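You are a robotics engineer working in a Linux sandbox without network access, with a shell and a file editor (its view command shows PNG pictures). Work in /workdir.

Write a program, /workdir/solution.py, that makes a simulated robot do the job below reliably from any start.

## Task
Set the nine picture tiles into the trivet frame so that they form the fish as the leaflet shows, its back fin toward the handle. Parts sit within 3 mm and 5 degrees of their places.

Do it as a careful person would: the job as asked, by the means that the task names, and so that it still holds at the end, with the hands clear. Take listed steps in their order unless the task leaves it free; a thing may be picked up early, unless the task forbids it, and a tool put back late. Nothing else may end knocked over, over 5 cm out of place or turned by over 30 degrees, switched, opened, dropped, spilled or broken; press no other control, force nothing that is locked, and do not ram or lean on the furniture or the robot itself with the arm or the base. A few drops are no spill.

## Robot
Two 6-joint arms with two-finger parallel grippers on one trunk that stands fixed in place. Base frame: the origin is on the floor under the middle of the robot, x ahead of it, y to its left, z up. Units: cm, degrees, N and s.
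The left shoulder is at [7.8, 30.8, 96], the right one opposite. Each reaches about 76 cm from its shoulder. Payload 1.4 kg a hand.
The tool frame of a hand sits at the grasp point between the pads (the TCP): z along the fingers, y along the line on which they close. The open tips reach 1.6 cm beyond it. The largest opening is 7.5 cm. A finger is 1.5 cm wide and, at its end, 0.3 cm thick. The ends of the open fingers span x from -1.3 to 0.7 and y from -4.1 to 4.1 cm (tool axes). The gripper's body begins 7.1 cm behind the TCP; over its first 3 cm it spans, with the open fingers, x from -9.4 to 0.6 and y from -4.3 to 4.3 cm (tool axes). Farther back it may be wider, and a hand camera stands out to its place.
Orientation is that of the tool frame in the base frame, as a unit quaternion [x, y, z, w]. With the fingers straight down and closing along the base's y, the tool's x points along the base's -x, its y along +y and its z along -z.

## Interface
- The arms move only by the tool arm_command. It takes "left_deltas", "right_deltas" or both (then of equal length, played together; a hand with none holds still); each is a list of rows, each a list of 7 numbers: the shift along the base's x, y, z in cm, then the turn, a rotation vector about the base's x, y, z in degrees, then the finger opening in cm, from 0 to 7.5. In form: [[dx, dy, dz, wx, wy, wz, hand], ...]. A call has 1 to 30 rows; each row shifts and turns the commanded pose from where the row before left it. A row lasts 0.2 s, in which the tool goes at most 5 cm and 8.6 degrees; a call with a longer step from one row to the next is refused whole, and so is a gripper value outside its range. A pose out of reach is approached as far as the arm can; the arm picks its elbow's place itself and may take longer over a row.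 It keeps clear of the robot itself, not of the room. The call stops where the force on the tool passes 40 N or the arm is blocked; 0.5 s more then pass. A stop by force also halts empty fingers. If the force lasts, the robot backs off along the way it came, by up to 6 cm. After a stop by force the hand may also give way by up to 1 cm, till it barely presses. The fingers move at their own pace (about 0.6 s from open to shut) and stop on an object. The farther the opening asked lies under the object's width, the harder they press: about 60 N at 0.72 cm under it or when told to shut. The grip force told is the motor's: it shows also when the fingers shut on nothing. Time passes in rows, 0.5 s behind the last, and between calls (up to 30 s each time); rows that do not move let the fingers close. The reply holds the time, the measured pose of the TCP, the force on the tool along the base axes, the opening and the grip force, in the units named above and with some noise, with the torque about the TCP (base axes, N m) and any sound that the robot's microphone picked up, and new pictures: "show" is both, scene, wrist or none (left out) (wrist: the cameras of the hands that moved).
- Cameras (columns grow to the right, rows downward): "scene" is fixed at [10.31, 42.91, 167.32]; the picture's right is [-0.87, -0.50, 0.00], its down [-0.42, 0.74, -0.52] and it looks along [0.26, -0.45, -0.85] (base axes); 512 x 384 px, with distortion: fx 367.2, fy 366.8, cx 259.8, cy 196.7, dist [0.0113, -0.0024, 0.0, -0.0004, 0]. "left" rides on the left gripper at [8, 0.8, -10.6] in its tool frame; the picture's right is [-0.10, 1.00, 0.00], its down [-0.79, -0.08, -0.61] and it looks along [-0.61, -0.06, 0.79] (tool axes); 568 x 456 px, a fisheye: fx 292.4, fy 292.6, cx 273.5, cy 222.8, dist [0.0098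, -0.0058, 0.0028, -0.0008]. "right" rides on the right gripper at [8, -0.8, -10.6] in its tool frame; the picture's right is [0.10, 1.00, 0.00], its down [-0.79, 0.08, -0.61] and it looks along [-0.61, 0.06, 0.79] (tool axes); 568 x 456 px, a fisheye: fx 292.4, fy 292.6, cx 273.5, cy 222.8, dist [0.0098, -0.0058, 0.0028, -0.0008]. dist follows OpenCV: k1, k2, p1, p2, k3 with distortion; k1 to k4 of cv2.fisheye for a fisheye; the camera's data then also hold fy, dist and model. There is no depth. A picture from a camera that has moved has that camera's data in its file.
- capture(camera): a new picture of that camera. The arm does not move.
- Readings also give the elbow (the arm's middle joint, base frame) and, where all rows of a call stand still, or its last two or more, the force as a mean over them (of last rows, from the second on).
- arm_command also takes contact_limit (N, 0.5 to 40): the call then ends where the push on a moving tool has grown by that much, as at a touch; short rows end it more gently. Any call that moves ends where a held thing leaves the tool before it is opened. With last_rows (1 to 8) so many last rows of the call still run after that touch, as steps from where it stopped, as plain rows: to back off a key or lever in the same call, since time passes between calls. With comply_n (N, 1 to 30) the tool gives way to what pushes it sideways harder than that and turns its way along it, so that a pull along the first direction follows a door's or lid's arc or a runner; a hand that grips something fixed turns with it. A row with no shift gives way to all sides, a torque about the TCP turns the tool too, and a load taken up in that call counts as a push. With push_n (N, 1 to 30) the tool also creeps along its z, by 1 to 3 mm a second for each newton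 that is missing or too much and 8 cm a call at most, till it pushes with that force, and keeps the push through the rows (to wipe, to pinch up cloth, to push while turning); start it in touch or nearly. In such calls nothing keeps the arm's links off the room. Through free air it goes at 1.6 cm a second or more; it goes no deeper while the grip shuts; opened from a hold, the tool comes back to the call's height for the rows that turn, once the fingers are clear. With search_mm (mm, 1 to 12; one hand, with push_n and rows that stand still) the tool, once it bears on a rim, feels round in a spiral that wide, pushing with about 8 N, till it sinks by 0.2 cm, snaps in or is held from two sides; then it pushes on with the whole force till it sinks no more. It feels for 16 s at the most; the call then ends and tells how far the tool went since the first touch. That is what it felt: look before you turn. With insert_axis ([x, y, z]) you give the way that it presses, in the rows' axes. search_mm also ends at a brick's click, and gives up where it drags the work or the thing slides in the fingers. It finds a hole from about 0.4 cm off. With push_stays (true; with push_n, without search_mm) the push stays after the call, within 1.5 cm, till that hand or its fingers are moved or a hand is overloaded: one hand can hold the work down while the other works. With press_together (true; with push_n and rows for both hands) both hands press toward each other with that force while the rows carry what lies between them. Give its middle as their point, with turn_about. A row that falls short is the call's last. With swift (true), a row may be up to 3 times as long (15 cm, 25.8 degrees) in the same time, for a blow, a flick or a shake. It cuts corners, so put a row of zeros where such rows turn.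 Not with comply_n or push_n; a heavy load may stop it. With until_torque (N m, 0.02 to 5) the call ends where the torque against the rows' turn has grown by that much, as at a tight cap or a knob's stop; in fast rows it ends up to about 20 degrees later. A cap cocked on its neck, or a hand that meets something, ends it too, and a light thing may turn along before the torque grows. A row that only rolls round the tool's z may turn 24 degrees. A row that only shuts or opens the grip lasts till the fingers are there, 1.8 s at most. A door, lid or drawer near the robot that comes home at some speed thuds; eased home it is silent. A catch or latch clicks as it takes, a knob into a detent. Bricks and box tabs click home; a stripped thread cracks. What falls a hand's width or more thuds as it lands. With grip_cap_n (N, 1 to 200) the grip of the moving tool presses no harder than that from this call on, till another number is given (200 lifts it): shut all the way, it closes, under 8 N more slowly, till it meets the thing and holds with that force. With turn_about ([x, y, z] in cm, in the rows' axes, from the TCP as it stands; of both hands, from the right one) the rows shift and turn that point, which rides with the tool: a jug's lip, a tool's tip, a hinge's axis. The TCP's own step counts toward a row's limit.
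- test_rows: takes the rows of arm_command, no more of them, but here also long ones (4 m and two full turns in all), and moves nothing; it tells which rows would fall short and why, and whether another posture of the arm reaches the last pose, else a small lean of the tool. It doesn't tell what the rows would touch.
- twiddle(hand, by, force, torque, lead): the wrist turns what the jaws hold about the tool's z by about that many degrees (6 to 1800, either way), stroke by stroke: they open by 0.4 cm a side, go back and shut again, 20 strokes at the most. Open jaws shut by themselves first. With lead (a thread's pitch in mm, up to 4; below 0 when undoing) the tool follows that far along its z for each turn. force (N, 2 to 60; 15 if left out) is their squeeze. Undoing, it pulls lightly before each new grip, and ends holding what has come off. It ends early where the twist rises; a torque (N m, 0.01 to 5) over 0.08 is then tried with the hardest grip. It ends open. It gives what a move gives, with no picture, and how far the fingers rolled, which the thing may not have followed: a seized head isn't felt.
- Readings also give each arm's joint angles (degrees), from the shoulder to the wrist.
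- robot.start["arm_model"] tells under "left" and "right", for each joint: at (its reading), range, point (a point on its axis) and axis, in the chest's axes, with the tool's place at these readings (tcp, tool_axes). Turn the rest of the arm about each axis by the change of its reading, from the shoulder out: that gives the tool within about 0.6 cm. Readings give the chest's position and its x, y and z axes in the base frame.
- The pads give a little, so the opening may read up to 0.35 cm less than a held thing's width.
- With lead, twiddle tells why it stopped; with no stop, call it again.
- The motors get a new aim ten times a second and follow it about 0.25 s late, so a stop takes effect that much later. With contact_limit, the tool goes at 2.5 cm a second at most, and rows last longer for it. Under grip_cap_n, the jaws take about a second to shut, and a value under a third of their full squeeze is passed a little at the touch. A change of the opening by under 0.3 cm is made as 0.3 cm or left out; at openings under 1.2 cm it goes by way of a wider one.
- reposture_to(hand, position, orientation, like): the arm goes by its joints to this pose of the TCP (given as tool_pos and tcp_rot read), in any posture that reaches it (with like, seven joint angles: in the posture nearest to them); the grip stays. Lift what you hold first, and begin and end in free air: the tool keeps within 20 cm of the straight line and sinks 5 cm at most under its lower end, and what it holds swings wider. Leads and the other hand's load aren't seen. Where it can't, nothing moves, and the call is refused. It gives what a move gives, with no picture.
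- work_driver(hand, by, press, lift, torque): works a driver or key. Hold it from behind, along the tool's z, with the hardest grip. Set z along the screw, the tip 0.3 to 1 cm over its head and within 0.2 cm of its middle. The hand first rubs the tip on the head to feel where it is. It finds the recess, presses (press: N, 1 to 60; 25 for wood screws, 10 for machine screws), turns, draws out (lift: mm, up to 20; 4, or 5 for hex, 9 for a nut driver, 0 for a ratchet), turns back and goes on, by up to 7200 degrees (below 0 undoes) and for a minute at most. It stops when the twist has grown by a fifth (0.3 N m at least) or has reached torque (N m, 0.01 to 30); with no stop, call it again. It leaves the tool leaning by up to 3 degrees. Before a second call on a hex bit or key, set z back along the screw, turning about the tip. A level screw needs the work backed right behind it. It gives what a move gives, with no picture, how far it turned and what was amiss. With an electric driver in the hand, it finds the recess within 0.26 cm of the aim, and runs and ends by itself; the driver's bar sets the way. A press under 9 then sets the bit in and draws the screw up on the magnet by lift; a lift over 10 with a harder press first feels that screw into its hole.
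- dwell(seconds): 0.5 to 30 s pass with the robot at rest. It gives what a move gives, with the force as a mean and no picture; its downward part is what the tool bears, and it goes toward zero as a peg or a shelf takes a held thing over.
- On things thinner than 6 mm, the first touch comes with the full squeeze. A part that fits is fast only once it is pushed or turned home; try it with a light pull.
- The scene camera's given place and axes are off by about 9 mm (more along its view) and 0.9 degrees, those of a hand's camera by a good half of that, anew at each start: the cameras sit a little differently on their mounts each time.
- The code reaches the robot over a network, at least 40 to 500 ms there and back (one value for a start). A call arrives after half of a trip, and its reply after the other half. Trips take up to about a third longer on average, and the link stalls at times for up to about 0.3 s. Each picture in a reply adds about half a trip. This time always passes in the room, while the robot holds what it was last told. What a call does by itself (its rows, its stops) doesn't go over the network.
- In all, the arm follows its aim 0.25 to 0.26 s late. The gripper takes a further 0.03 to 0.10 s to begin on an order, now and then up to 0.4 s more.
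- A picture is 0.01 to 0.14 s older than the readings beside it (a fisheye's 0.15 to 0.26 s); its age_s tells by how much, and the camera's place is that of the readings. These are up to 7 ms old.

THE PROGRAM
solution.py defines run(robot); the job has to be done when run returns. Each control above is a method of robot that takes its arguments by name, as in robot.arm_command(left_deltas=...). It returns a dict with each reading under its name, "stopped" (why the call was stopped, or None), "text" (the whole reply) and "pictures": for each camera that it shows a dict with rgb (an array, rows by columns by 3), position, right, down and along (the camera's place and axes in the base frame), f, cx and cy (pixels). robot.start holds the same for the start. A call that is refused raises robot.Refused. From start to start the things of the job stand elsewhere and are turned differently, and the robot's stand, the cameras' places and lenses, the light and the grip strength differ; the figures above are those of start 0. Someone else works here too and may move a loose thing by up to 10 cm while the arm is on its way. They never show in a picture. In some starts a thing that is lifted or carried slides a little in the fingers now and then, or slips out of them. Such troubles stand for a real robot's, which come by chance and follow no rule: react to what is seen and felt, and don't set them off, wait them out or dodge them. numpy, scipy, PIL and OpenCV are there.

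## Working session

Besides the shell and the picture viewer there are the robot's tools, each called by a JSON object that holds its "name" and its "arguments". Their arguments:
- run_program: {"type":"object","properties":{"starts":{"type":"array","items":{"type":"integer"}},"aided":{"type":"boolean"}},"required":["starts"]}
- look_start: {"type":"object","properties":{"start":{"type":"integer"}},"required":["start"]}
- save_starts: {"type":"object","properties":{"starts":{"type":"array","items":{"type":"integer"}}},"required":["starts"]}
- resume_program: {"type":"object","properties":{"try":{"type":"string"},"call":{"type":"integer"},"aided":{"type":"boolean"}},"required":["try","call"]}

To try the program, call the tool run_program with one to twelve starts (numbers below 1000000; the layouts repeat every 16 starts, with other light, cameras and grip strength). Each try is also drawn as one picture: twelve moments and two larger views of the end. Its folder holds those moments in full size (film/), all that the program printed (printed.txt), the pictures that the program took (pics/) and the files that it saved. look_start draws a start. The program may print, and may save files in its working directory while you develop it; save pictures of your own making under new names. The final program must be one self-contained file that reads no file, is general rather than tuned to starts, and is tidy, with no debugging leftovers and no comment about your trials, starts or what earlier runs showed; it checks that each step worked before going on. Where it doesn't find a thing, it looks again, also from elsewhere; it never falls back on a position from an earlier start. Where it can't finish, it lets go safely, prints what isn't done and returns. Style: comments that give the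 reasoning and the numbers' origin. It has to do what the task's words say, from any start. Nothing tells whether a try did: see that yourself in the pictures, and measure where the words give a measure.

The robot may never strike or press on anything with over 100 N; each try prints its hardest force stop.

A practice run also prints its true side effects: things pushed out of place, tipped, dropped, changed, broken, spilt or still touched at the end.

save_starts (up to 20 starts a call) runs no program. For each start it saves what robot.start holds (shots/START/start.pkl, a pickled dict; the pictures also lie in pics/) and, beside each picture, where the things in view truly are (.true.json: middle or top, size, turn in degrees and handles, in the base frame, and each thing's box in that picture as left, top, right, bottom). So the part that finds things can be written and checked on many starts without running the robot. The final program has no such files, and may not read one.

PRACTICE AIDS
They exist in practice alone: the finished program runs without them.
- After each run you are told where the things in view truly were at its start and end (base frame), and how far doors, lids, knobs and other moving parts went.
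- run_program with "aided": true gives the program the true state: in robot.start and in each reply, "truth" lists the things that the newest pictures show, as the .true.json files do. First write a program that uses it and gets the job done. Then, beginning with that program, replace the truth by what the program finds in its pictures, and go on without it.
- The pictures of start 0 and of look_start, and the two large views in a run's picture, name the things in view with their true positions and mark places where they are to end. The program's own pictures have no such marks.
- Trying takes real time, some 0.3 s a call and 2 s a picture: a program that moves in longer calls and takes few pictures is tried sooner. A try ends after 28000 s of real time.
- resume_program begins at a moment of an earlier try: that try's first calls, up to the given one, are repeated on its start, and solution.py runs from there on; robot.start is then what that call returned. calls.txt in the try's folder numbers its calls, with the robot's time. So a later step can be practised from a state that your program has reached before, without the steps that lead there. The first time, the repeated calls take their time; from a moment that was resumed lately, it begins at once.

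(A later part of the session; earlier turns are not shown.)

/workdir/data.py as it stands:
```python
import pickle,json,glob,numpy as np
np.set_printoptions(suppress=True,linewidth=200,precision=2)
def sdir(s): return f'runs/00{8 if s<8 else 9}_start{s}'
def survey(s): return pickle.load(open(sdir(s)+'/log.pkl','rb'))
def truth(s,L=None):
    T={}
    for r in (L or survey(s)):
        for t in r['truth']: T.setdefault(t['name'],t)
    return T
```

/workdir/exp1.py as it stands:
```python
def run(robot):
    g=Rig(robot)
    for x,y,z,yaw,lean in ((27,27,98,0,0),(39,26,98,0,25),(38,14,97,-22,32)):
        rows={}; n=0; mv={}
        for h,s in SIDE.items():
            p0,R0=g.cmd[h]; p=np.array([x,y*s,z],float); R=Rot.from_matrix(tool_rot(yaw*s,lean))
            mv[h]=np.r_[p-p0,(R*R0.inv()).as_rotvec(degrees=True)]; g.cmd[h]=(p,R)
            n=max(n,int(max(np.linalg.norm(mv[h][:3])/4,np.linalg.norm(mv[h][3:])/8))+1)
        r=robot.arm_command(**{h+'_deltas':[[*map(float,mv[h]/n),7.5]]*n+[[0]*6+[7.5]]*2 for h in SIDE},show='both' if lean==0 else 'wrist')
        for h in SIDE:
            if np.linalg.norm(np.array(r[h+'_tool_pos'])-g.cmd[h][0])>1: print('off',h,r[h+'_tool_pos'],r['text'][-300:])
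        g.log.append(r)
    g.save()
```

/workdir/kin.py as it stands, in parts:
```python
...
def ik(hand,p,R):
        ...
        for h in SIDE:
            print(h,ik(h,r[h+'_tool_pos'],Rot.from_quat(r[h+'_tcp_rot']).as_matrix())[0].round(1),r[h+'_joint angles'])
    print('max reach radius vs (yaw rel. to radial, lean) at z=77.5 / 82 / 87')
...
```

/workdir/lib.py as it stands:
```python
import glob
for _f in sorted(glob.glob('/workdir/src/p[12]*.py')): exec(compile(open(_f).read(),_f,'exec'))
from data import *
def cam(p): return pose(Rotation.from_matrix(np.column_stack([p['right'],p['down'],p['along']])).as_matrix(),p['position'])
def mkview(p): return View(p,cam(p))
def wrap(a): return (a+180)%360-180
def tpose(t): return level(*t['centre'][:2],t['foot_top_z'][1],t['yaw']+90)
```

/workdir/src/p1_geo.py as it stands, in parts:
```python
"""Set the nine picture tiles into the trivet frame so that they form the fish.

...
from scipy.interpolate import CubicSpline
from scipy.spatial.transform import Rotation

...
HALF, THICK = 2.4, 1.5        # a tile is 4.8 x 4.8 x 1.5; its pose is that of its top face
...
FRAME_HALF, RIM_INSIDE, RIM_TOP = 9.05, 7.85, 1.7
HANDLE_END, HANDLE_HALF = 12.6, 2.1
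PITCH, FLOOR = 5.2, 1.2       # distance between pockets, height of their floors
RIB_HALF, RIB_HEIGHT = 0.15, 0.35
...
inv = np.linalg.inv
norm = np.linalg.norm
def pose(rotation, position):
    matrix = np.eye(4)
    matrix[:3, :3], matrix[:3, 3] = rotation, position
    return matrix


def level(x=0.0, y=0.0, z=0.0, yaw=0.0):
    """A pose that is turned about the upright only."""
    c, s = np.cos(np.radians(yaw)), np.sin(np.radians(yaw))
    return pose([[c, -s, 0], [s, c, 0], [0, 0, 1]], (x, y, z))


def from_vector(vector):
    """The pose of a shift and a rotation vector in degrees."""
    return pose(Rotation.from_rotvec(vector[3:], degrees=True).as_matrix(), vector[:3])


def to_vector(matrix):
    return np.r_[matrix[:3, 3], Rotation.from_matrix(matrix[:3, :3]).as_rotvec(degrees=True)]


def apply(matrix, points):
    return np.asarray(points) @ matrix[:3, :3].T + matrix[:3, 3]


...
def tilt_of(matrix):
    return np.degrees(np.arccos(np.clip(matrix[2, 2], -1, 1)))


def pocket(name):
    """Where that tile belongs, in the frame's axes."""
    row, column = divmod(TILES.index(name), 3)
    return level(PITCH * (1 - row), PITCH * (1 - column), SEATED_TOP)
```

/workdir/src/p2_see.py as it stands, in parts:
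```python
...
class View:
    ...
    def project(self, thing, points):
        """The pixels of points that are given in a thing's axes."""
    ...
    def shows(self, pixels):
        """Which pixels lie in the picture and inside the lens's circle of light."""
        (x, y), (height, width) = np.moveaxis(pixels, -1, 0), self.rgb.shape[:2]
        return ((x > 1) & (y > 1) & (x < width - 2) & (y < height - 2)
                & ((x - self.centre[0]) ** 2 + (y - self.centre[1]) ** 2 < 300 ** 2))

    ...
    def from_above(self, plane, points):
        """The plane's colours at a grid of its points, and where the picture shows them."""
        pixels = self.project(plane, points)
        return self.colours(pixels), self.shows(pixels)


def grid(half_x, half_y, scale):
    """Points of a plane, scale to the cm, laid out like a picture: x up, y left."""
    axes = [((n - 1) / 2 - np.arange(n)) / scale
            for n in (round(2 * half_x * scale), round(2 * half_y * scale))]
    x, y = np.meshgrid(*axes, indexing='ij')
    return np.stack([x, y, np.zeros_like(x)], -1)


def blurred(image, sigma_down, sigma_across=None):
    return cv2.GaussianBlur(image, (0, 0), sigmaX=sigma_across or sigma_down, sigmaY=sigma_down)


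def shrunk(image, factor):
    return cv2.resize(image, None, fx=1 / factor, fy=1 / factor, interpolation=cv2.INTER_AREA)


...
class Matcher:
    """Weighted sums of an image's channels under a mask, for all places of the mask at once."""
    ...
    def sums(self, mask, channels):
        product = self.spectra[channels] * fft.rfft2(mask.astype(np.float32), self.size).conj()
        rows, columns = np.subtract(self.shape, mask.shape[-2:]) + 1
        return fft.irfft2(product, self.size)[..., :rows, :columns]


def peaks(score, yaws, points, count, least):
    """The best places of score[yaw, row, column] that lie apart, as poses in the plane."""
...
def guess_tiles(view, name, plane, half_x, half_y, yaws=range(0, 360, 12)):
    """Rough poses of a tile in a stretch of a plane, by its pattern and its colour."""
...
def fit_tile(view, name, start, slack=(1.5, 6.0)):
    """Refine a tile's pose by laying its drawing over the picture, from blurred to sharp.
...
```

```bash
cd /workdir; export OMP_NUM_THREADS=1 OPENBLAS_NUM_THREADS=1; cat > t2.py <<'E'
from lib import *
R=pickle.load(open('v/det0.pkl','rb'))+pickle.load(open('v/det8.pkl','rb'))
for n in TILES:
    g=[r for r in R if r[3]==n and r[6]<4 and abs(r[7])<12]; b=[r for r in R if r[3]==n and not(r[6]<4 and abs(r[7])<12)]
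    P=lambda rs,i,q:np.percentile([r[i] for r in rs],q) if rs else None
    print(n,len(g),len(b),'match',P(g,5,(0,10,50)),P(b,5,(50,90,100)),'best/start',np.min([max([r[5] for r in g if r[0]==s]+[0]) for s in range(16)]).round(2))
    print('    ',np.median([r[11][:3] for r in g if r[13].max()<245 and r[10]<35],0).ravel(), np.std([r[11][0] for r in g],0))
g=[r for r in R if r[6]<4 and abs(r[7])<12 and r[5]>.85]
for i in (6,7,8,9): print(np.percentile([r[i] for r in g],(0,5,50,95,100)))
print([(r[0],r[1],r[2],r[3],round(r[5],2),round(r[6],1),round(r[7]),round(r[10])) for r in R if r[5]>.75 and not(r[6]<4 and abs(r[7])<12)])
E
python t2.py | sed 's/np.float64//g'
```

```text
teal 34 2 match [0.14 0.45 0.92] [0.36 0.51 0.55] best/start 0.0
     [0.41 0.81 0.85 0.25 0.32 0.33 1.07 1.1  1.18] [0.05 0.07 0.06]
yellow 43 3 match [0.81 0.85 0.91] [0.62 0.66 0.67] best/start 0.0
     [1.17 1.08 0.56 0.28 0.27 0.21 1.19 1.2  1.28] [0.05 0.04 0.05]
blue 26 3 match [-0.13 -0.    0.87] [0.07 0.53 0.65] best/start 0.0
     [0.46 0.64 0.87 0.33 0.34 0.42 1.   1.01 1.05] [0.04 0.05 0.07]
pink 28 26 match [-0.1   0.85  0.96] [0.61 0.75 0.98] best/start 0.0
     [1.09 0.89 0.97 0.3  0.24 0.27 1.14 1.13 1.19] [0.07 0.06 0.06]
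orange 29 4 match [0.86 0.9  0.96] [0.2  0.76 0.98] best/start 0.91
     [1.06 0.72 0.38 0.32 0.25 0.23 1.12 1.14 1.15] [0.06 0.06 0.04]
green 43 139 match [0.   0.92 0.97] [0.71 0.82 0.95] best/start 0.0
     [0.6  0.82 0.52 0.16 0.24 0.19 1.2  1.17 1.18] [0.04 0.05 0.04]
purple 28 15 match [0.   0.47 0.94] [0.47 0.61 0.66] best/start 0.0
     [0.72 0.59 0.88 0.31 0.29 0.36 1.1  1.08 1.21] [0.1  0.1  0.09]
red 33 5 match [0.69 0.94 0.97] [0.84 0.92 0.92] best/start 0.95
     [0.95 0.43 0.41 0.35 0.25 0.24 1.09 1.09 1.16] [0.05 0.05 0.04]
grey 25 167 match [0.64 0.76 0.98] [0.89 0.95 0.98] best/start 0.0
     [0.76 0.8  0.86 0.33 0.33 0.36 1.13 1.15 1.15] [0.06 0.06 0.05]
[0.01 0.32 1.2  2.9  3.99]
[-6.93 -4.93  0.03  4.56  7.84]
[-2.27 -1.28  0.47  1.67  3.17]
[0.1  0.69 2.61 5.77 9.68]
[(0, 0, 'left', 'green', (0.83), (54.6), 154, 61), (0, 0, 'left', 'grey', (0.9), (74.2), 126, 39), (0, 0, 'left', 'grey', (0.91), (53.2), 85, 40), (0, 0, 'right', 'grey', (0.89), (7.6), 89, 39), (0, 1, 'left', 'green', (0.81), (40.4), -99, 59), (0, 1, 'left', 'green', (0.82), (33.6), -6, 52), (0, 1, 'left', 'grey', (0.95), (78.9), 133, 50), (0, 1, 'left', 'grey', (0.96), (52.9), 85, 50), (0, 1, 'right', 'green', (0.75), (3.3), 178, 43), (0, 1, 'right', 'grey', (0.95), (4.1), 177, 38), (0, 2, 'left', 'green', (0.85), (39.5), -99, 55), (0, 2, 'right', 'grey', (0.91), (22.9), 97, 52), (1, 0, 'left', 'green', (0.88), (75.2), -6, 64), (1, 0, 'left', 'grey', (0.89), (64.3), -55, 40), (1, 0, 'left', 'grey', (0.91), (43.1), -93, 40), (1, 0, 'right', 'grey', (0.89), (3.6), 176, 35), (1, 1, 'left', 'grey', (0.92), (77.5), -176, 52), (1, 1, 'left', 'grey', (0.95), (52.0), -88, 54), (1, 1, 'right', 'green', (0.82), (41.5), -108, 59), (1, 1, 'right', 'red', (0.84), (40.6), 178, 56), (1, 2, 'left', 'grey',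 (0.8), (77.7), 179, 54), (1, 2, 'left', 'grey', (0.9), (46.6), -163, 43), (1, 2, 'right', 'red', (0.79), (41.2), 175, 53), (1, 2, 'right', 'grey', (0.86), (16.7), -77, 32), (2, 0, 'left', 'green', (0.76), (26.2), 150, 51), (2, 0, 'left', 'grey', (0.89), (74.0), -91, 39), (2, 0, 'right', 'grey', (0.9), (14.5), -129, 40), (2, 0, 'right', 'grey', (0.79), (14.4), 111, 37), (2, 1, 'left', 'green', (0.78), (23.5), 87, 48), (2, 1, 'left', 'grey', (0.95), (76.3), -80, 52), (2, 1, 'left', 'grey', (0.96), (48.5), -128, 54), (2, 1, 'right', 'grey', (0.96), (15.4), -124, 52), (2, 1, 'right', 'grey', (0.98), (4.1), -3, 39), (2, 2, 'left', 'green', (0.77), (22.6), 94, 45), (2, 2, 'left', 'grey', (0.89), (72.5), 134, 41), (2, 2, 'right', 'grey', (0.86), (12.0), -119, 33), (3, 0, 'left', 'grey', (0.88), (42.9), 93, 39), (3, 0, 'right', 'grey', (0.9), (29.2), 63, 37), (3, 1, 'left', 'grey', (0.89), (16.0), -2, 36), (3, 1, 'right', 'green', (0.77), (14.2), -88, 52), (3, 1, 'right', 'grey', (0.95), (40.0), 92, 46), (3, 2, 'left', 'orange', (0.98), (4.1), 0, 34), (3, 2, 'left', 'grey', (0.87), (25.3), -71, 30), (3, 2, 'right', 'grey', (0.84), (29.4), -78, 35), (4, 0, 'left', 'grey', (0.94), (3.0), 178, 46), (4, 0, 'right', 'green', (0.77), (19.7), 35, 63), (4, 0, 'right', 'grey', (0.91), (17.3), -170, 40), (4, 1, 'left', 'green', (0.77), (26.3), 170, 55), (4, 1, 'left', 'grey', (0.95), (52.5), -163, 49), (4, 1, 'left', 'grey', (0.89), (43.3), -82, 50), (4, 1, 'right', 'grey', (0.96), (41.4), -161, 55), (4, 2, 'left', 'grey', (0.93), (3.1), 175, 35), (4, 2, 'right', 'green', (0.81), (24.9), -151, 55), (5, 0, 'left', 'green', (0.79), (30.5), 56, 60), (5, 0, 'left', 'grey', (0.94), (53.5), -175, 58), (5, 0, 'left', 'grey', (0.84), (49.9), 125, 38), (5, 0, 'right', 'grey', (0.85), (25.1), -77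, 32), (5, 1, 'left', 'grey', (0.96), (74.6), -69, 53), (5, 1, 'left', 'grey', (0.91), (53.1), -174, 48), (5, 1, 'right', 'green', (0.79), (13.6), 166, 53), (5, 2, 'left', 'green', (0.77), (29.9), 45, 49), (5, 2, 'left', 'grey', (0.93), (53.2), 179, 46), (5, 2, 'right', 'grey', (0.93), (20.4), -81, 44), (6, 0, 'left', 'green', (0.79), (35.5), 138, 60), (6, 0, 'left', 'grey', (0.9), (48.5), -116, 40), (6, 0, 'left', 'grey', (0.95), (68.5), -139, 60), (6, 0, 'right', 'grey', (0.9), (5.6), -111, 38), (6, 1, 'left', 'grey', (0.95), (76.4), -71, 51), (6, 1, 'left', 'grey', (0.83), (67.5), 173, 31), (6, 1, 'right', 'green', (0.82), (31.2), 156, 58), (6, 1, 'right', 'grey', (0.95), (33.0), -71, 50), (6, 2, 'left', 'grey', (0.92), (57.5), -173, 45), (6, 2, 'right', 'grey', (0.93), (33.6), -85, 49), (7, 0, 'left', 'grey', (0.87), (61.7), 80, 37), (7, 0, 'left', 'grey', (0.77), (65.6), -38, 38), (7, 0, 'right', 'pink', (0.75), (15.4), -57, 46), (7, 0, 'right', 'green', (0.84), (19.9), 29, 63), (7, 0, 'right', 'grey', (0.93), (1.5), -180, 40), (7, 0, 'right', 'grey', (0.9), (10.8), 44, 40), (7, 1, 'left', 'green', (0.79), (35.8), 114, 52), (7, 1, 'left', 'green', (0.81), (37.6), 111, 51), (7, 1, 'left', 'grey', (0.96), (69.8), 87, 52), (7, 1, 'left', 'grey', (0.85), (72.7), -42, 52), (7, 1, 'right', 'grey', (0.91), (3.2), -178, 33), (7, 1, 'right', 'grey', (0.96), (29.6), 51, 52), (7, 2, 'left', 'green', (0.83), (37.5), 111, 48), (7, 2, 'left', 'grey', (0.87), (52.1), 110, 33), (7, 2, 'right', 'grey', (0.92), (5.0), -176, 33), (8, 0, 'left', 'green', (0.76), (42.7), 100, 58), (8, 0, 'left', 'green', (0.83), (44.4), 110, 58), (8, 0, 'left', 'grey', (0.9), (67.4), -79, 39), (8, 0, 'left', 'grey', (0.92), (47.0), -122, 40), (8, 0, 'right', 'green', (0.95), (5.3), 5, 52), (8, 0, 'right',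 'grey', (0.89), (22.7), -82, 38), (8, 0, 'right', 'grey', (0.85), (22.3), -118, 34), (8, 1, 'left', 'green', (0.85), (21.7), 29, 54), (8, 1, 'left', 'green', (0.75), (38.6), 121, 52), (8, 1, 'left', 'grey', (0.95), (68.2), -69, 51), (8, 2, 'right', 'green', (0.76), (37.5), 120, 48), (9, 0, 'left', 'green', (0.79), (42.4), 5, 59), (9, 0, 'left', 'grey', (0.9), (62.5), 127, 39), (9, 0, 'left', 'grey', (0.94), (55.9), 71, 60), (9, 0, 'right', 'grey', (0.94), (0.9), -171, 46), (9, 1, 'left', 'green', (0.78), (35.6), -92, 52), (9, 1, 'left', 'grey', (0.95), (64.7), 135, 51), (9, 1, 'left', 'grey', (0.83), (67.9), 8, 51), (9, 1, 'right', 'grey', (0.88), (2.5), -174, 37), (9, 1, 'right', 'grey', (0.88), (14.7), 144, 30), (9, 2, 'left', 'green', (0.77), (41.2), 15, 48), (9, 2, 'right', 'grey', (0.92), (4.4), -168, 40), (10, 0, 'left', 'green', (0.76), (19.9), 148, 65), (10, 0, 'left', 'grey', (0.89), (73.1), -105, 40), (10, 0, 'left', 'grey', (0.9), (52.5), -146, 39), (10, 0, 'right', 'green', (0.81), (18.5), -175, 58), (10, 0, 'right', 'red', (0.92), (5.3), -7, 50), (10, 0, 'right', 'grey', (0.92), (32.3), -96, 50), (10, 1, 'left', 'grey', (0.96), (61.1), -141, 55), (10, 1, 'left', 'grey', (0.83), (52.2), 159, 41), (10, 1, 'right', 'green', (0.79), (19.3), -176, 49), (10, 1, 'right', 'grey', (0.96), (39.6), -133, 52), (10, 2, 'left', 'grey', (0.94), (42.0), 143, 51), (10, 2, 'left', 'grey', (0.93), (92.3), -112, 55), (10, 2, 'right', 'grey', (0.84), (30.5), -129, 43), (10, 2, 'right', 'grey', (0.95), (60.5), -79, 57), (11, 0, 'left', 'grey', (0.89), (59.1), 73, 39), (11, 0, 'left', 'grey', (0.76), (62.6), -46, 38), (11, 0, 'right', 'grey', (0.95), (2.7), 173, 40), (11, 1, 'left', 'grey', (0.95), (67.0), 81, 50), (11, 1, 'left', 'grey', (0.89), (79.8), -25, 54), (11, 1, 'right',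 'green', (0.76), (16.4), 143, 54), (11, 1, 'right', 'grey', (0.93), (2.7), 174, 32), (11, 2, 'left', 'red', (0.91), (45.8), -85, 53), (11, 2, 'left', 'grey', (0.9), (78.2), -64, 55), (11, 2, 'left', 'grey', (0.76), (73.2), -9, 51), (11, 2, 'right', 'green', (0.85), (23.3), -109, 56), (11, 2, 'right', 'grey', (0.92), (23.3), 78, 41), (12, 0, 'left', 'grey', (0.89), (67.0), -92, 40), (12, 0, 'left', 'grey', (0.8), (50.1), 176, 34), (12, 0, 'right', 'grey', (0.89), (11.8), -123, 38), (12, 1, 'left', 'grey', (0.83), (74.7), 149, 51), (12, 1, 'right', 'green', (0.82), (17.4), -152, 53), (12, 2, 'left', 'grey', (0.88), (74.4), 134, 53), (12, 2, 'left', 'grey', (0.91), (57.1), -121, 49), (12, 2, 'right', 'green', (0.83), (17.8), -161, 51), (12, 2, 'right', 'red', (0.84), (35.3), -157, 55), (12, 2, 'right', 'grey', (0.94), (16.9), -97, 43), (13, 0, 'left', 'green', (0.86), (26.6), 125, 62), (13, 0, 'left', 'green', (0.88), (26.7), 131, 65), (13, 0, 'left', 'grey', (0.88), (70.0), -97, 38), (13, 0, 'left', 'grey', (0.94), (61.5), -160, 56), (13, 0, 'right', 'grey', (0.89), (9.2), -129, 39), (13, 0, 'right', 'grey', (0.9), (22.4), 144, 56), (13, 1, 'left', 'grey', (0.95), (73.1), -92, 49), (13, 1, 'left', 'grey', (0.87), (37.0), -124, 60), (13, 1, 'right', 'pink', (0.75), (23.9), -53, 47), (13, 1, 'right', 'grey', (0.92), (18.4), -120, 48), (13, 2, 'right', 'pink', (0.75), (23.1), -53, 41), (13, 2, 'right', 'green', (0.82), (26.6), -124, 56), (13, 2, 'right', 'grey', (0.94), (34.4), -88, 50), (13, 2, 'right', 'grey', (0.94), (24.5), -103, 48), (14, 0, 'left', 'green', (0.83), (27.3), 165, 64), (14, 0, 'left', 'green', (0.79), (28.8), -87, 55), (14, 0, 'left', 'grey', (0.89), (56.3), -158, 39), (14, 0, 'left', 'grey', (0.96), (57.0), 150, 62), (14, 0, 'right', 'pink', (0.98), (4.5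), -8, 46), (14, 0, 'right', 'grey', (0.89), (4.8), -160, 38), (14, 1, 'left', 'grey', (0.95), (65.5), -150, 51), (14, 1, 'left', 'grey', (0.93), (49.4), 105, 43), (14, 2, 'left', 'grey', (0.85), (48.4), 93, 40), (14, 2, 'left', 'grey', (0.84), (47.2), 74, 31), (14, 2, 'right', 'pink', (0.98), (4.3), -6, 35), (14, 2, 'right', 'green', (0.83), (19.5), 12, 52), (14, 2, 'right', 'grey', (0.95), (26.1), -158, 45), (15, 0, 'left', 'grey', (0.87), (64.8), -71, 36), (15, 0, 'left', 'grey', (0.95), (52.7), -114, 59), (15, 0, 'right', 'grey', (0.89), (21.4), -101, 38), (15, 1, 'left', 'green', (0.78), (20.1), -1, 54), (15, 1, 'left', 'grey', (0.95), (63.2), -68, 49), (15, 2, 'left', 'green', (0.75), (19.9), -6, 48), (15, 2, 'left', 'green', (0.8), (21.4), -6, 47), (15, 2, 'left', 'grey', (0.89), (65.4), 170, 52), (15, 2, 'left', 'grey', (0.93), (74.1), -81, 52), (15, 2, 'right', 'green', (0.79), (24.2), -11, 56)]
```

```bash
cd /workdir; export OMP_NUM_THREADS=1 OPENBLAS_NUM_THREADS=1; cat > t4.py <<'E'
from lib import *
R=pickle.load(open('v/det0.pkl','rb'))+pickle.load(open('v/det8.pkl','rb'))
rows=[]; cols={n:[] for n in TILES}
for s in range(16):
    L=survey(s); T=truth(s,L); row=[]
    for n in TILES:
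        tr=tpose(T[n+' picture tile'])
        vs=[mkview(r['pictures'][h]) for r in L for h in('left','right')]
        def cost(v):
            p=v.project(tr,[(0,0,0)])[0]
            return norm(tr[:3,3]-v.camera[:3,3])+(100 if not(30<p[1]<190 and 40<p[0]<530) else 0)
        v=min(vs,key=cost)
        im,_=v.from_above(tr,grid(6,6,8)); row.append(im)
    rows.append(np.vstack(row))
cv2.imwrite('v/a.png',np.clip(np.hstack(rows)*210,0,255)[:,:,::-1].astype(np.uint8))
E
python t4.py
```

```text
(no output)
```

View /workdir/v/a.png

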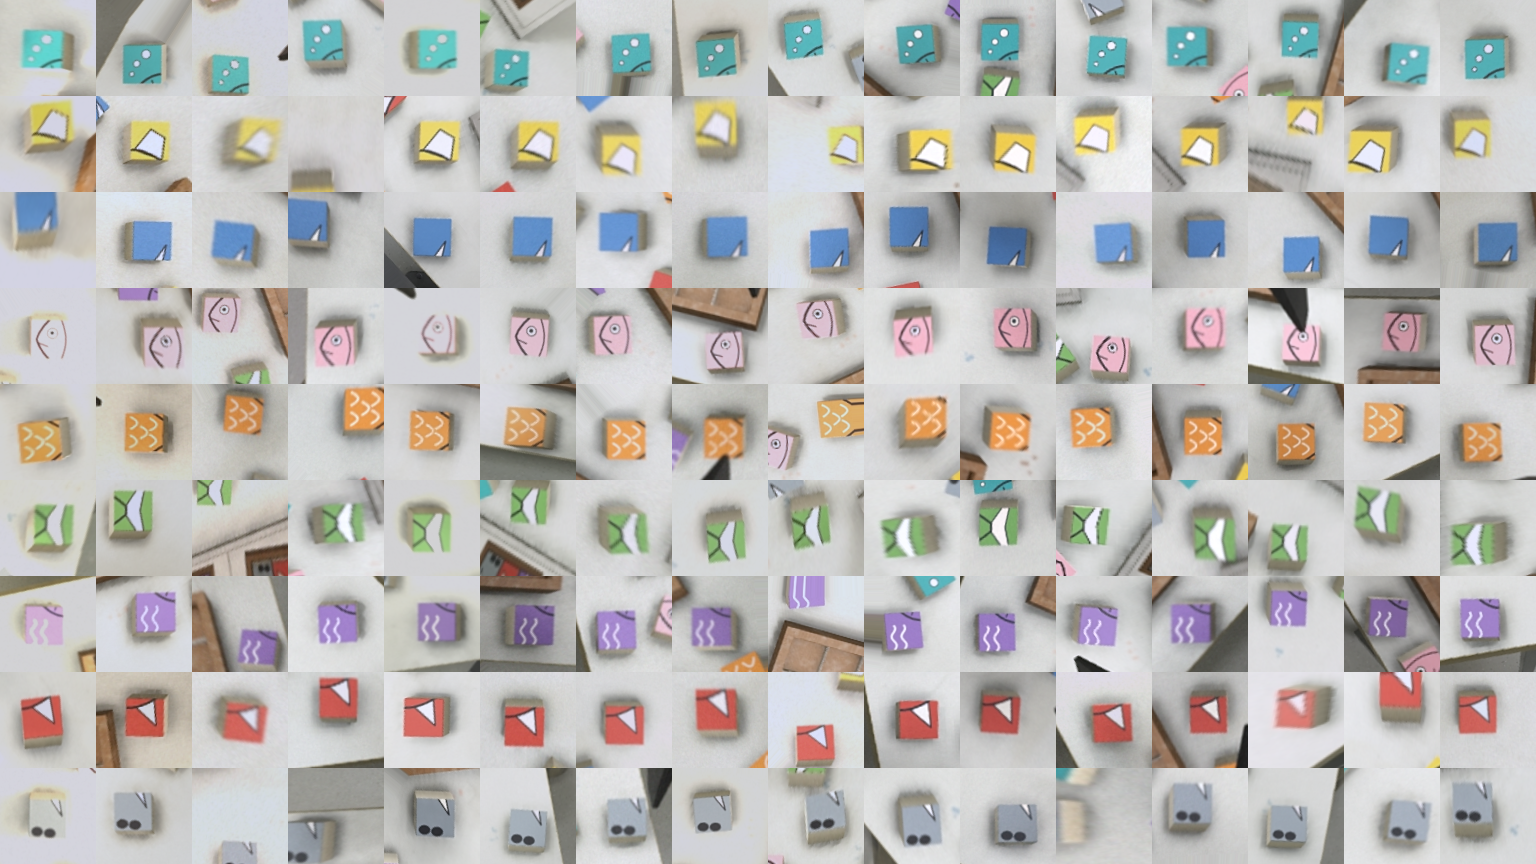

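```bash
cd /workdir; export OMP_NUM_THREADS=1 OPENBLAS_NUM_THREADS=1; cat > src/p2b_frame.py <<'E'
def woodness(rgb):
    """1 for the frame's brown, whatever its brightness, fading to 0 for other hues."""
    red, green, blue = np.moveaxis(rgb, -1, 0)
    strength = (red - blue) / (red + green + blue + 0.2)
    hue = (red - green) / np.maximum(red - blue, 0.02)
    return np.clip((strength - 0.07) / 0.05, 0, 1) * np.clip((0.35 - abs(hue - 0.52)) / 0.1, 0, 1)


def guess_frame(view, plane, half_x, half_y):
    """The rough pose of the frame, up to quarter turns: a brown square ring on the bare table."""
    scale, border = 2, 15
    colours, shown = view.from_above(plane @ level(z=RIM_TOP - 0.4),
                                     grid(half_x + border, half_y + border, 2 * scale))
    matcher = Matcher(shrunk(woodness(colours) * shown, 2))
    yaws, scores = range(-45, 45, 6), []
    for yaw in yaws:
        reach = abs(apply(level(yaw=-yaw), grid(border, border, scale))).max(-1)
        ring = (reach < FRAME_HALF) * np.where(reach > FRAME_HALF - 2, 1.0, 0.3)
        around = (reach > FRAME_HALF) & (reach < FRAME_HALF + 2.5)
        scores.append(matcher.sums(ring / ring.sum() - around / around.sum(), 0))
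    points = grid(*np.divide(scores[0].shape, 2 * scale), scale)
    return [plane @ guess for guess in peaks(np.array(scores), yaws, points, 1, 0.2)]


def frame_edges(eye):
    """Points on the frame's edges as seen from eye, with the way from brown to light at each.

    These are the outline against the table and both flanks of the four pale ribs.
    """
    points, outward = [], []
    for quarter in range(4):
        turn = level(yaw=90 * quarter)
        x, _, z = apply(inv(turn), eye)
        along = np.arange(-8.4, 8.5, 0.3)
        edges = [(FRAME_HALF, 0.0 if x > FRAME_HALF else RIM_TOP, 1,
                  along[abs(along) > HANDLE_HALF + 1] if quarter == 0 else along)]
        for side in (-1, 1):
            # A rib is roof-shaped: its outline is its foot or its ridge, whichever sticks out.
            foot, ridge = (PITCH / 2 + side * RIB_HALF, FLOOR), (PITCH / 2, FLOOR + RIB_HEIGHT)
            outline = max(foot, ridge, key=lambda p: side * (p[0] - x) / (z - p[1]))
            edges.append((*outline, -side,
                          along[(abs(abs(along) - PITCH / 2) > 0.7) & (abs(along) < 6.8)]))
        for across, height, sign, places in edges:
            points.append(apply(turn, [(across, y, height) for y in places]))
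            outward.append(np.tile(sign * turn[:3, 0], (len(places), 1)))
    return np.concatenate(points), np.concatenate(outward)


def hidden_by(tile, points, eye, grown=0.2):
    """Which points lie behind a tile, seen from eye."""
    eye, points = apply(inv(tile), eye), apply(inv(tile), points)
    corners = np.array([(-HALF - grown, -HALF - grown, -THICK), (HALF + grown, HALF + grown, grown)])
    crossings = (corners[:, None] - eye) / (points - eye + 1e-9)
    enters, leaves = crossings.min(0).max(1), crossings.max(0).min(1)
    return (enters < leaves) & (enters < 1)


def fit_frame(view, start, seated=(), others=(), reaches=(14, 10, 7, 4, 3, 3)):
    """Refine the frame's pose by its edges, looking fewer pixels to each side every time.

    seated (names) and others (poses) are the tiles that may hide parts of it.
    Returns the pose and its covariance (cm, degrees), or None if the edges don't bear it out.
    """
    frame = start
    prior = 1 / np.array([3.0, 3.0, 2.0, 6.0, 6.0, 10.0]) ** 2
    for reach in reaches:
        eye = apply(inv(frame), view.camera[:3, 3])
        points, outward = frame_edges(eye)
        for tile in [pocket(name) for name in seated] + [inv(frame) @ t for t in others]:
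            free = ~hidden_by(tile, points, eye)
            points, outward = points[free], outward[free]
        pixels = view.project(frame, points)
        along = view.project(frame, points + 0.1 * np.cross(outward, (0, 0, 1))) - pixels
        along /= norm(along, axis=1, keepdims=True) + 1e-9
        across = along[:, ::-1] * (1, -1)
        across *= np.sign(((view.project(frame, points + 0.1 * outward) - pixels) * across)
                          .sum(1, keepdims=True))
        # Colour profiles across each edge, in quarter pixels. Blue tells brown from light best.
        steps = np.arange(-reach - 3, reach + 3.1, 0.25)
        line = pixels[:, None] + steps[:, None] * across[:, None]
        profile = np.mean([view.colours(line + k * along[:, None]) for k in range(-2, 3)], 0)
        rise = gaussian_filter1d(profile[..., 2], 2.5, axis=1, order=1) * 4
        brown = np.roll(woodness(profile), 12, axis=1)
        valid = view.shows(line) & (abs(steps) <= reach)
        rating = np.minimum(rise, 0.05 + 0.1 * rise) * brown * valid * (1 - 0.3 * abs(steps) / reach)
        rows, at = np.arange(len(points)), np.clip(rating.argmax(1), 3, len(steps) - 4)
        at += np.argmax([rise[rows, at + k] for k in range(-2, 3)], 0) - 2
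        before, peak, after = (rise[rows, at + k] for k in (-1, 0, 1))
        found = (rating.max(1) > 0.02) & (peak > before) & (peak >= after)
        offset = steps[at] + 0.125 * (before - after) / np.where(found, before - 2 * peak + after, 1)
        if found.sum() < 30:
            return None
        jacobian = np.stack([((view.project(frame @ from_vector(d), points) - pixels) * across).sum(1)
                             for d in 0.1 * np.eye(6)], 1) / 0.1
        change = np.zeros(6)
        for spread in reach * np.array([2, 1, 0.5, 0.3, 0.2, 0.2]):
            weight = found / (1 + ((jacobian @ change - offset) / spread) ** 2)
            # Points along one edge share their errors; a weight of 0.5 a pixel squared allows for it.
            information = 0.5 * (jacobian.T * weight) @ jacobian + np.diag(prior)
            change = np.linalg.solve(information, 0.5 * (jacobian.T * weight) @ offset
                                     - prior * to_vector(inv(start) @ frame))
        frame = frame @ from_vector(change)
    agree = found & (abs(jacobian @ change - offset) < 0.8)
    fit_frame.dbg = (pixels + offset[:, None] * across, found, agree, abs(jacobian @ change - offset))
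    if agree.sum() < max(40, 0.6 * found.sum()):
        return None
    return frame, inv(information)


def handle_side(view, frame):
    """How brown each quarter turn of the frame's pose is where the handle would be."""
    patch = level((FRAME_HALF + HANDLE_END) / 2 + 0.4, 0, RIM_TOP - 0.5)
    looks = [view.from_above(frame @ level(yaw=90 * quarter) @ patch, grid(0.8, 1.2, 4))
             for quarter in range(4)]
    return np.array([(woodness(colours) * shown).mean() for colours, shown in looks])


E
sed -i 's/^from scipy.spatial/from scipy.ndimage import gaussian_filter1d\nfrom scipy.spatial/' src/p1_geo.py
cat > t5.py <<'E'
from lib import *
import time
out=[]; ims=[]
for s in range(16):
    L=survey(s); T=truth(s,L); c=T['trivet frame']['centre']; F=level(c[0]-1.8,c[1],75); line=''
    for h in('left','right'):
      for k,r in enumerate(L):
        v=mkview(r['pictures'][h])
        g=guess_frame(v,level(45,0,75),25,35); f=fit_frame(v,g[0]) if g else None
        m,fo,ag,e=fit_frame.dbg
        if f is None: line+=f' | {"nofit" if g else "none"} '; ok=0
        else:
            hs=handle_side(v,f[0]); E=to_vector(f[0]@inv(F)); ok=1
            line+=f' | {ag.sum()}/{fo.sum()} {np.median(e[fo]):.2f} z{np.sqrt(f[1][2,2]):.2f} h{hs[0]:.1f}/{hs[1:].max():.1f}'
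            out.append((s,h,k,f[0],f[1],F,v.camera,r[h+'_tool_pos'],r[h+'_tcp_rot']))
        if g and (not ok or ag.sum()<.75*fo.sum()) and len(ims)<12:
            im=np.clip(v.rgb*220,0,255)[:,:,::-1].astype(np.uint8).copy()
            for p,a in zip(m[fo],ag[fo]): cv2.circle(im,tuple(np.round(p).astype(int)),1,(0,255,0) if a else (0,0,255),-1)
            cv2.putText(im,f'{s}{h[0]}{k}',(250,300),0,.8,(0,0,255),2); ims.append(im[:320])
    print(s,line)
pickle.dump(out,open('v/frames.pkl','wb'))
while len(ims)%3: ims.append(ims[0]*0)
cv2.imwrite('v/a.png',np.vstack([np.hstack(ims[i:i+3]) for i in range(0,len(ims),3)]))
E
time python t5.py
```

```text
0  | 349/409 0.14 z0.16 h0.0/0.0 | 384/464 0.24 z0.10 h1.0/0.0 | 403/475 0.22 z0.08 h1.0/0.0 | 253/259 0.11 z0.11 h0.0/0.0 | 494/495 0.20 z0.06 h1.0/0.0 | 445/468 0.24 z0.05 h1.0/0.0
1  | 486/489 0.19 z0.10 h1.0/0.1 | 353/384 0.20 z0.11 h1.0/0.0 | 398/434 0.25 z0.06 h1.0/0.0 | 417/420 0.12 z0.11 h0.0/0.0 | 265/350 0.25 z0.12 h1.0/0.1 | 399/408 0.17 z0.05 h1.0/0.0
2  | 396/424 0.19 z0.13 h1.0/0.0 | 326/336 0.19 z0.14 h1.0/0.0 | 420/425 0.16 z0.07 h1.0/0.0 | 349/349 0.09 z0.09 h0.0/0.0 | 474/475 0.11 z0.06 h1.0/0.0 | 391/416 0.23 z0.06 h1.0/0.0
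3  | 382/386 0.18 z0.15 h0.0/0.0 | 448/455 0.18 z0.09 h1.0/0.0 | 243/270 0.25 z0.17 h0.0/0.5 | 379/379 0.16 z0.15 h0.0/0.0 | 477/478 0.16 z0.07 h1.0/0.0 | 471/473 0.15 z0.06 h1.0/0.0
4  | 428/435 0.25 z0.08 h0.0/0.0 | 247/290 0.24 z0.12 h0.0/0.0 | 204/227 0.17 z0.08 h0.0/0.0 | 226/252 0.19 z0.16 h1.0/0.0 | nofit  | 166/255 0.48 z0.15 h1.0/0.1
5  | 386/386 0.14 z0.14 h0.0/0.0 | 486/486 0.14 z0.07 h1.0/0.0 | 474/476 0.13 z0.05 h1.0/0.0 | 373/373 0.10 z0.15 h0.0/0.0 | 485/489 0.10 z0.08 h1.0/0.0 | 469/471 0.13 z0.07 h1.0/0.0
6  | 338/353 0.13 z0.15 h0.0/0.0 | 433/445 0.19 z0.08 h1.0/0.0 | 413/416 0.14 z0.06 h1.0/0.0 | 408/408 0.16 z0.12 h0.5/0.0 | 455/457 0.15 z0.08 h1.0/0.0 | 425/433 0.17 z0.07 h1.0/0.0
7  | 350/387 0.14 z0.14 h0.3/0.0 | 343/376 0.20 z0.11 h1.0/0.0 | 383/404 0.19 z0.08 h1.0/0.0 | 377/377 0.11 z0.10 h0.0/0.0 | 491/492 0.08 z0.06 h1.0/0.0 | 448/449 0.24 z0.05 h1.0/0.0
8  | 274/301 0.13 z0.20 h0.0/0.0 | 420/468 0.16 z0.09 h1.0/0.0 | 438/480 0.16 z0.07 h1.0/0.0 | 201/241 0.18 z0.25 h0.0/0.1 | 335/435 0.45 z0.10 h1.0/0.1 | 480/480 0.17 z0.06 h1.0/0.0
9  | 284/284 0.10 z0.12 h0.0/0.0 | 478/481 0.12 z0.07 h1.0/0.0 | 472/473 0.15 z0.05 h1.0/0.0 | 461/461 0.13 z0.13 h1.0/0.0 | 416/416 0.17 z0.11 h1.0/0.0 | 450/451 0.14 z0.07 h1.0/0.0
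10  | 476/476 0.18 z0.11 h1.0/0.0 | 267/277 0.21 z0.22 h0.0/0.0 | 472/473 0.19 z0.07 h1.0/0.0 | 436/438 0.12 z0.09 h0.0/0.0 | 411/417 0.08 z0.08 h1.0/0.0 | 401/401 0.10 z0.05 h1.0/0.0
11  | 320/366 0.16 z0.11 h0.0/0.0 | 327/376 0.17 z0.08 h1.0/0.0 | 389/402 0.25 z0.05 h1.0/0.0 | 197/252 0.26 z0.23 h0.8/0.0 | 165/190 0.10 z0.22 h0.6/0.0 | 220/259 0.20 z0.14 h1.0/0.0
12  | 472/484 0.17 z0.11 h1.0/0.0 | 379/401 0.20 z0.10 h1.0/0.0 | 442/454 0.29 z0.06 h1.0/0.0 | 378/386 0.20 z0.12 h0.0/0.0 | 377/398 0.17 z0.09 h1.0/0.0 | 361/388 0.15 z0.06 h1.0/0.0
13  | 267/270 0.14 z0.24 h0.0/0.0 | 456/468 0.16 z0.09 h1.0/0.0 | 475/483 0.15 z0.08 h1.0/0.0 | 157/157 0.07 z0.17 h0.0/0.0 | 469/471 0.11 z0.08 h1.0/0.0 | 473/473 0.11 z0.06 h1.0/0.0
14  | 420/420 0.16 z0.10 h0.0/0.0 | 421/440 0.13 z0.07 h1.0/0.0 | 430/430 0.16 z0.05 h1.0/0.0 | 348/352 0.18 z0.13 h0.1/0.0 | 336/355 0.23 z0.12 h1.0/0.0 | 362/402 0.31 z0.09 h1.0/0.0
15  | 367/399 0.18 z0.15 h0.0/0.0 | 379/398 0.22 z0.10 h1.0/0.0 | 379/401 0.18 z0.07 h1.0/0.0 | 324/324 0.10 z0.15 h0.0/0.0 | 471/472 0.13 z0.07 h1.0/0.0 | 408/413 0.13 z0.06 h1.0/0.0
real	0m12.161s
user	0m11.558s
sys	0m0.746s
```

View /workdir/v/a.png

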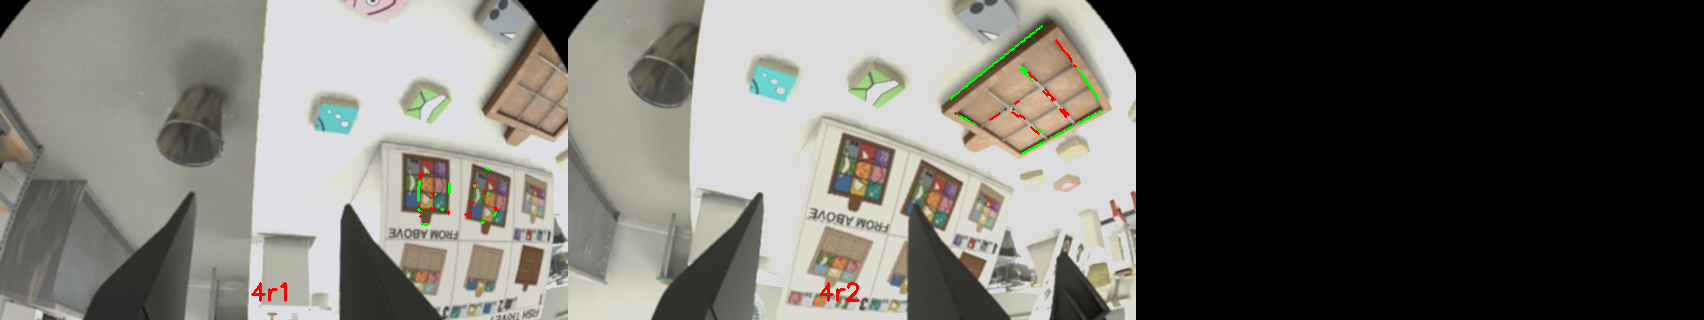

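```bash
cd /workdir; export OMP_NUM_THREADS=1 OPENBLAS_NUM_THREADS=1; python - <<'E'
s=open('src/p2b_frame.py').read()
s=s.replace('''        brown = np.roll(woodness(profile), 12, axis=1)
''','''        wood = woodness(profile)
        on_outline = abs(points[:, :2]).max(1, keepdims=True) > RIM_INSIDE
        brown = np.roll(wood, 12, axis=1) * (1 - on_outline * np.roll(wood, -12, axis=1))
''').replace("0.6 * found.sum()","0.7 * found.sum()")
open('src/p2b_frame.py','w').write(s)
E
python t5.py | awk 'NR==2||NR==5||NR==9||NR==12'
cat > t6.py <<'E'
from lib import *
import kin
from scipy.optimize import least_squares
def tool(r,h): return pose(Rotation.from_quat(r[h+'_tcp_rot']).as_matrix(),r[h+'_tool_pos'])
obs={'left':[],'right':[]}
T=truth(1); F=level(T['trivet frame']['centre'][0]-1.8,T['trivet frame']['centre'][1],75)
for r in pickle.load(open('runs/004_start1/log.pkl','rb')):
    h=r['hand']; v=mkview(r['pictures'][h])
    if r['tag']=='frame':
        g=guess_frame(v,F,8,8); f=fit_frame(v,g[0]) if g else None
        if f: obs[h].append((tool(r,h),v.camera,f[0],F,'frame'))
    elif r['tag'] in TILES:
        tr=tpose(T[r['tag']+' picture tile'])
        g=guess_tiles(v,r['tag'],tr,4,4,(-6,0,6))
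        f,m,_=fit_tile(v,r['tag'],g[0])
        if m>.85: obs[h].append((tool(r,h),v.camera,f,tr,r['tag']))
        else: print('bad',r['tag'],m)
for o in pickle.load(open('v/frames.pkl','rb')):
    if o[0]==1: obs[o[1]].append((pose(Rotation.from_quat(o[8]).as_matrix(),o[7]),o[6],o[3],o[5],'survey'))
pickle.dump(obs,open('v/obs1.pkl','wb'))
for h in obs:
    O=obs[h]; Q=[kin.ik(h,o[0][:3,3],o[0][:3,:3])[0] for o in O]
    def fk(q): p,R=kin.fk(h,q); return pose(R,p)
    def res(x,mode):
        out=[]
        for o,q in zip(O,Q):
            d=x[:6].copy()
            if mode>0:
                r=np.hypot(o[0][0,3]-6,abs(o[0][1,3])-30)/50-.7; d[1]+=x[12]*r; d[2]+=x[13]*r
            W=fk(q+d)@inv(o[0])@o[1]@from_vector(x[6:12])@inv(o[1])@o[2]
            out.append(to_vector(inv(o[3])@W)/[.2,.2,.2,.7,.7,.7])
        return np.r_[np.ravel(out),x[:6]/2,x[6:9]/.4,x[9:12]/.5,x[12:]/2]
    print(h,len(O),'raw',np.sqrt(((res(np.zeros(14),0)[:-14].reshape(-1,6)*[.2,.2,.2,.7,.7,.7])**2).mean(0)))
    for mode in (0,1):
        r=least_squares(res,np.zeros(14),args=(mode,)); e=r.fun[:-14].reshape(-1,6)*[.2,.2,.2,.7,.7,.7]
        print(r.x,np.sqrt((e**2).mean(0)))
    if h=='left':
        for o,x in zip(O,e): print(o[4],x)
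E
python t6.py
```

```text
1  | 485/487 0.19 z0.10 h1.0/0.1 | 352/382 0.19 z0.11 h1.0/0.0 | 398/434 0.25 z0.06 h1.0/0.0 | 417/419 0.12 z0.11 h0.0/0.0 | 399/405 0.13 z0.08 h1.0/0.0 | 398/406 0.16 z0.06 h1.0/0.0
4  | 428/435 0.25 z0.08 h0.0/0.0 | 243/287 0.24 z0.12 h0.0/0.0 | 204/227 0.18 z0.08 h0.0/0.0 | 233/259 0.19 z0.16 h1.0/0.0 | 110/150 0.43 z0.32 h0.0/0.1 | 255/291 0.22 z0.12 h1.0/0.0
8  | 274/301 0.13 z0.20 h0.0/0.0 | 420/469 0.16 z0.09 h1.0/0.0 | 438/480 0.16 z0.07 h1.0/0.0 | 254/254 0.10 z0.22 h0.0/0.0 | 462/466 0.11 z0.08 h1.0/0.0 | 480/480 0.17 z0.06 h1.0/0.0
11  | 320/366 0.16 z0.11 h0.0/0.0 | 328/378 0.17 z0.08 h1.0/0.0 | 389/403 0.25 z0.05 h1.0/0.0 | 231/273 0.28 z0.18 h0.6/0.0 | 174/192 0.12 z0.18 h0.7/0.0 | 219/263 0.20 z0.14 h1.0/0.0Traceback (most recent call last):
  File "/workdir/t6.py", line 8, in <module>
    h=r['hand']; v=mkview(r['pictures'][h])
                          ~~~~~~~~~~~~~^^^
KeyError: 'left'
```

```bash
cd /workdir; export OMP_NUM_THREADS=1 OPENBLAS_NUM_THREADS=1; sed -i "s/    h=r\['hand'\]; v=mkview/    h=r['hand']\n    if h not in r['pictures']: continue\n    v=mkview/" t6.py; python t6.py
```

```text
bad blue 0.8249927349045236
bad blue 0.7841622109303468
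bad blue 0.453910570729473
bad orange 0.5033298358544305
bad purple 0.49014270758415296
bad purple 0.5093701046059728
bad purple 0.4238970335540267
bad purple 0.4409446159946246
bad grey 0.46090433028523503
bad grey 0.6216344494059329
bad grey 0.6018543433525949
bad grey 0.5161354688954078
bad teal 0.7738412852652483
left 13 raw [0.28 0.31 0.42 2.44 2.47 1.46]
[ 0.19  0.88 -0.6   0.35  1.35  1.44 -0.01 -0.25 -0.46 -0.36 -0.88 -0.81  0.    0.  ] [0.17 0.15 0.34 2.26 2.43 0.25]
[ 0.21  0.44 -0.38  0.36  1.49  1.43 -0.04 -0.29 -0.3  -0.15 -0.96 -0.86  0.08  0.97] [0.18 0.15 0.35 2.27 2.39 0.27]
frame [-0.14 -0.13  0.04 -0.48 -0.16 -0.35]
frame [ 0.16  0.12 -0.09 -0.17 -0.77 -0.08]
yellow [ 0.04  0.2  -0.33  1.89 -2.09  0.04]
orange [-0.22  0.11 -0.17  0.14  0.58 -0.1 ]
orange [ 0.    0.12  0.15 -0.62  2.03 -0.07]
orange [-0.06 -0.16 -0.02 -1.04  0.81 -0.33]
red [ 0.04 -0.06  0.42  6.81  4.9  -0.57]
red [-0.01  0.13  0.19  0.45  0.4  -0.12]
red [ 0.05  0.21  0.65 -0.71 -5.36  0.34]
red [ 0.29  0.06  0.51  3.81 -3.3  -0.24]
survey [ 0.24 -0.01 -0.33  0.11  0.3  -0.14]
survey [ 0.33 -0.26 -0.6   0.07 -0.19 -0.23]
survey [ 0.22 -0.16 -0.12 -0.16  0.54 -0.33]
right 16 raw [0.72 1.14 0.43 3.09 1.94 0.66]
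[-0.66  1.21 -1.1   1.66 -0.28  0.41  0.05 -0.39 -0.67 -0.72 -0.26 -0.23  0.    0.  ] [0.45 0.34 0.33 2.54 2.   0.47]
[-0.67  2.39 -1.78  1.9  -0.25  0.3   0.04 -0.33 -1.03 -1.2  -0.26 -0.23 -0.94 -1.56] [0.4  0.36 0.31 2.43 2.05 0.42]
```

```bash
cd /workdir; export OMP_NUM_THREADS=1 OPENBLAS_NUM_THREADS=1; cat > t7.py <<'E'
from lib import *
T=truth(1); ims=[]
for r in pickle.load(open('runs/004_start1/log.pkl','rb')):
    h=r['hand']
    if h not in r['pictures'] or r['tag'] not in TILES: continue
    v=mkview(r['pictures'][h]); n=r['tag']
    tr=tpose(T[n+' picture tile'])
    g=guess_tiles(v,n,tr,4,4,(-6,0,6))
    f,m,inks=fit_tile(v,n,g[0])
    a=v.from_above(g[0],TILE_GRID)[0]; b=v.from_above(f,TILE_GRID)[0]; c=b-(blurred(LAYERS[n],1.2)@inks[:3])+.5
    im=np.clip(np.vstack([a,b,c])*210,0,255)[:,:,::-1].astype(np.uint8).copy(); cv2.putText(im,f'{m:.2f} {tilt_of(f):.1f}',(5,20),0,.5,(0,0,255),1); ims.append(im)
while len(ims)%12: ims.append(ims[0]*0)
cv2.imwrite('v/a.png',np.vstack([np.hstack(ims[i:i+12]) for i in range(0,min(24,len(ims)),12)]))
E
python t7.py
```

```text
(no output)
```

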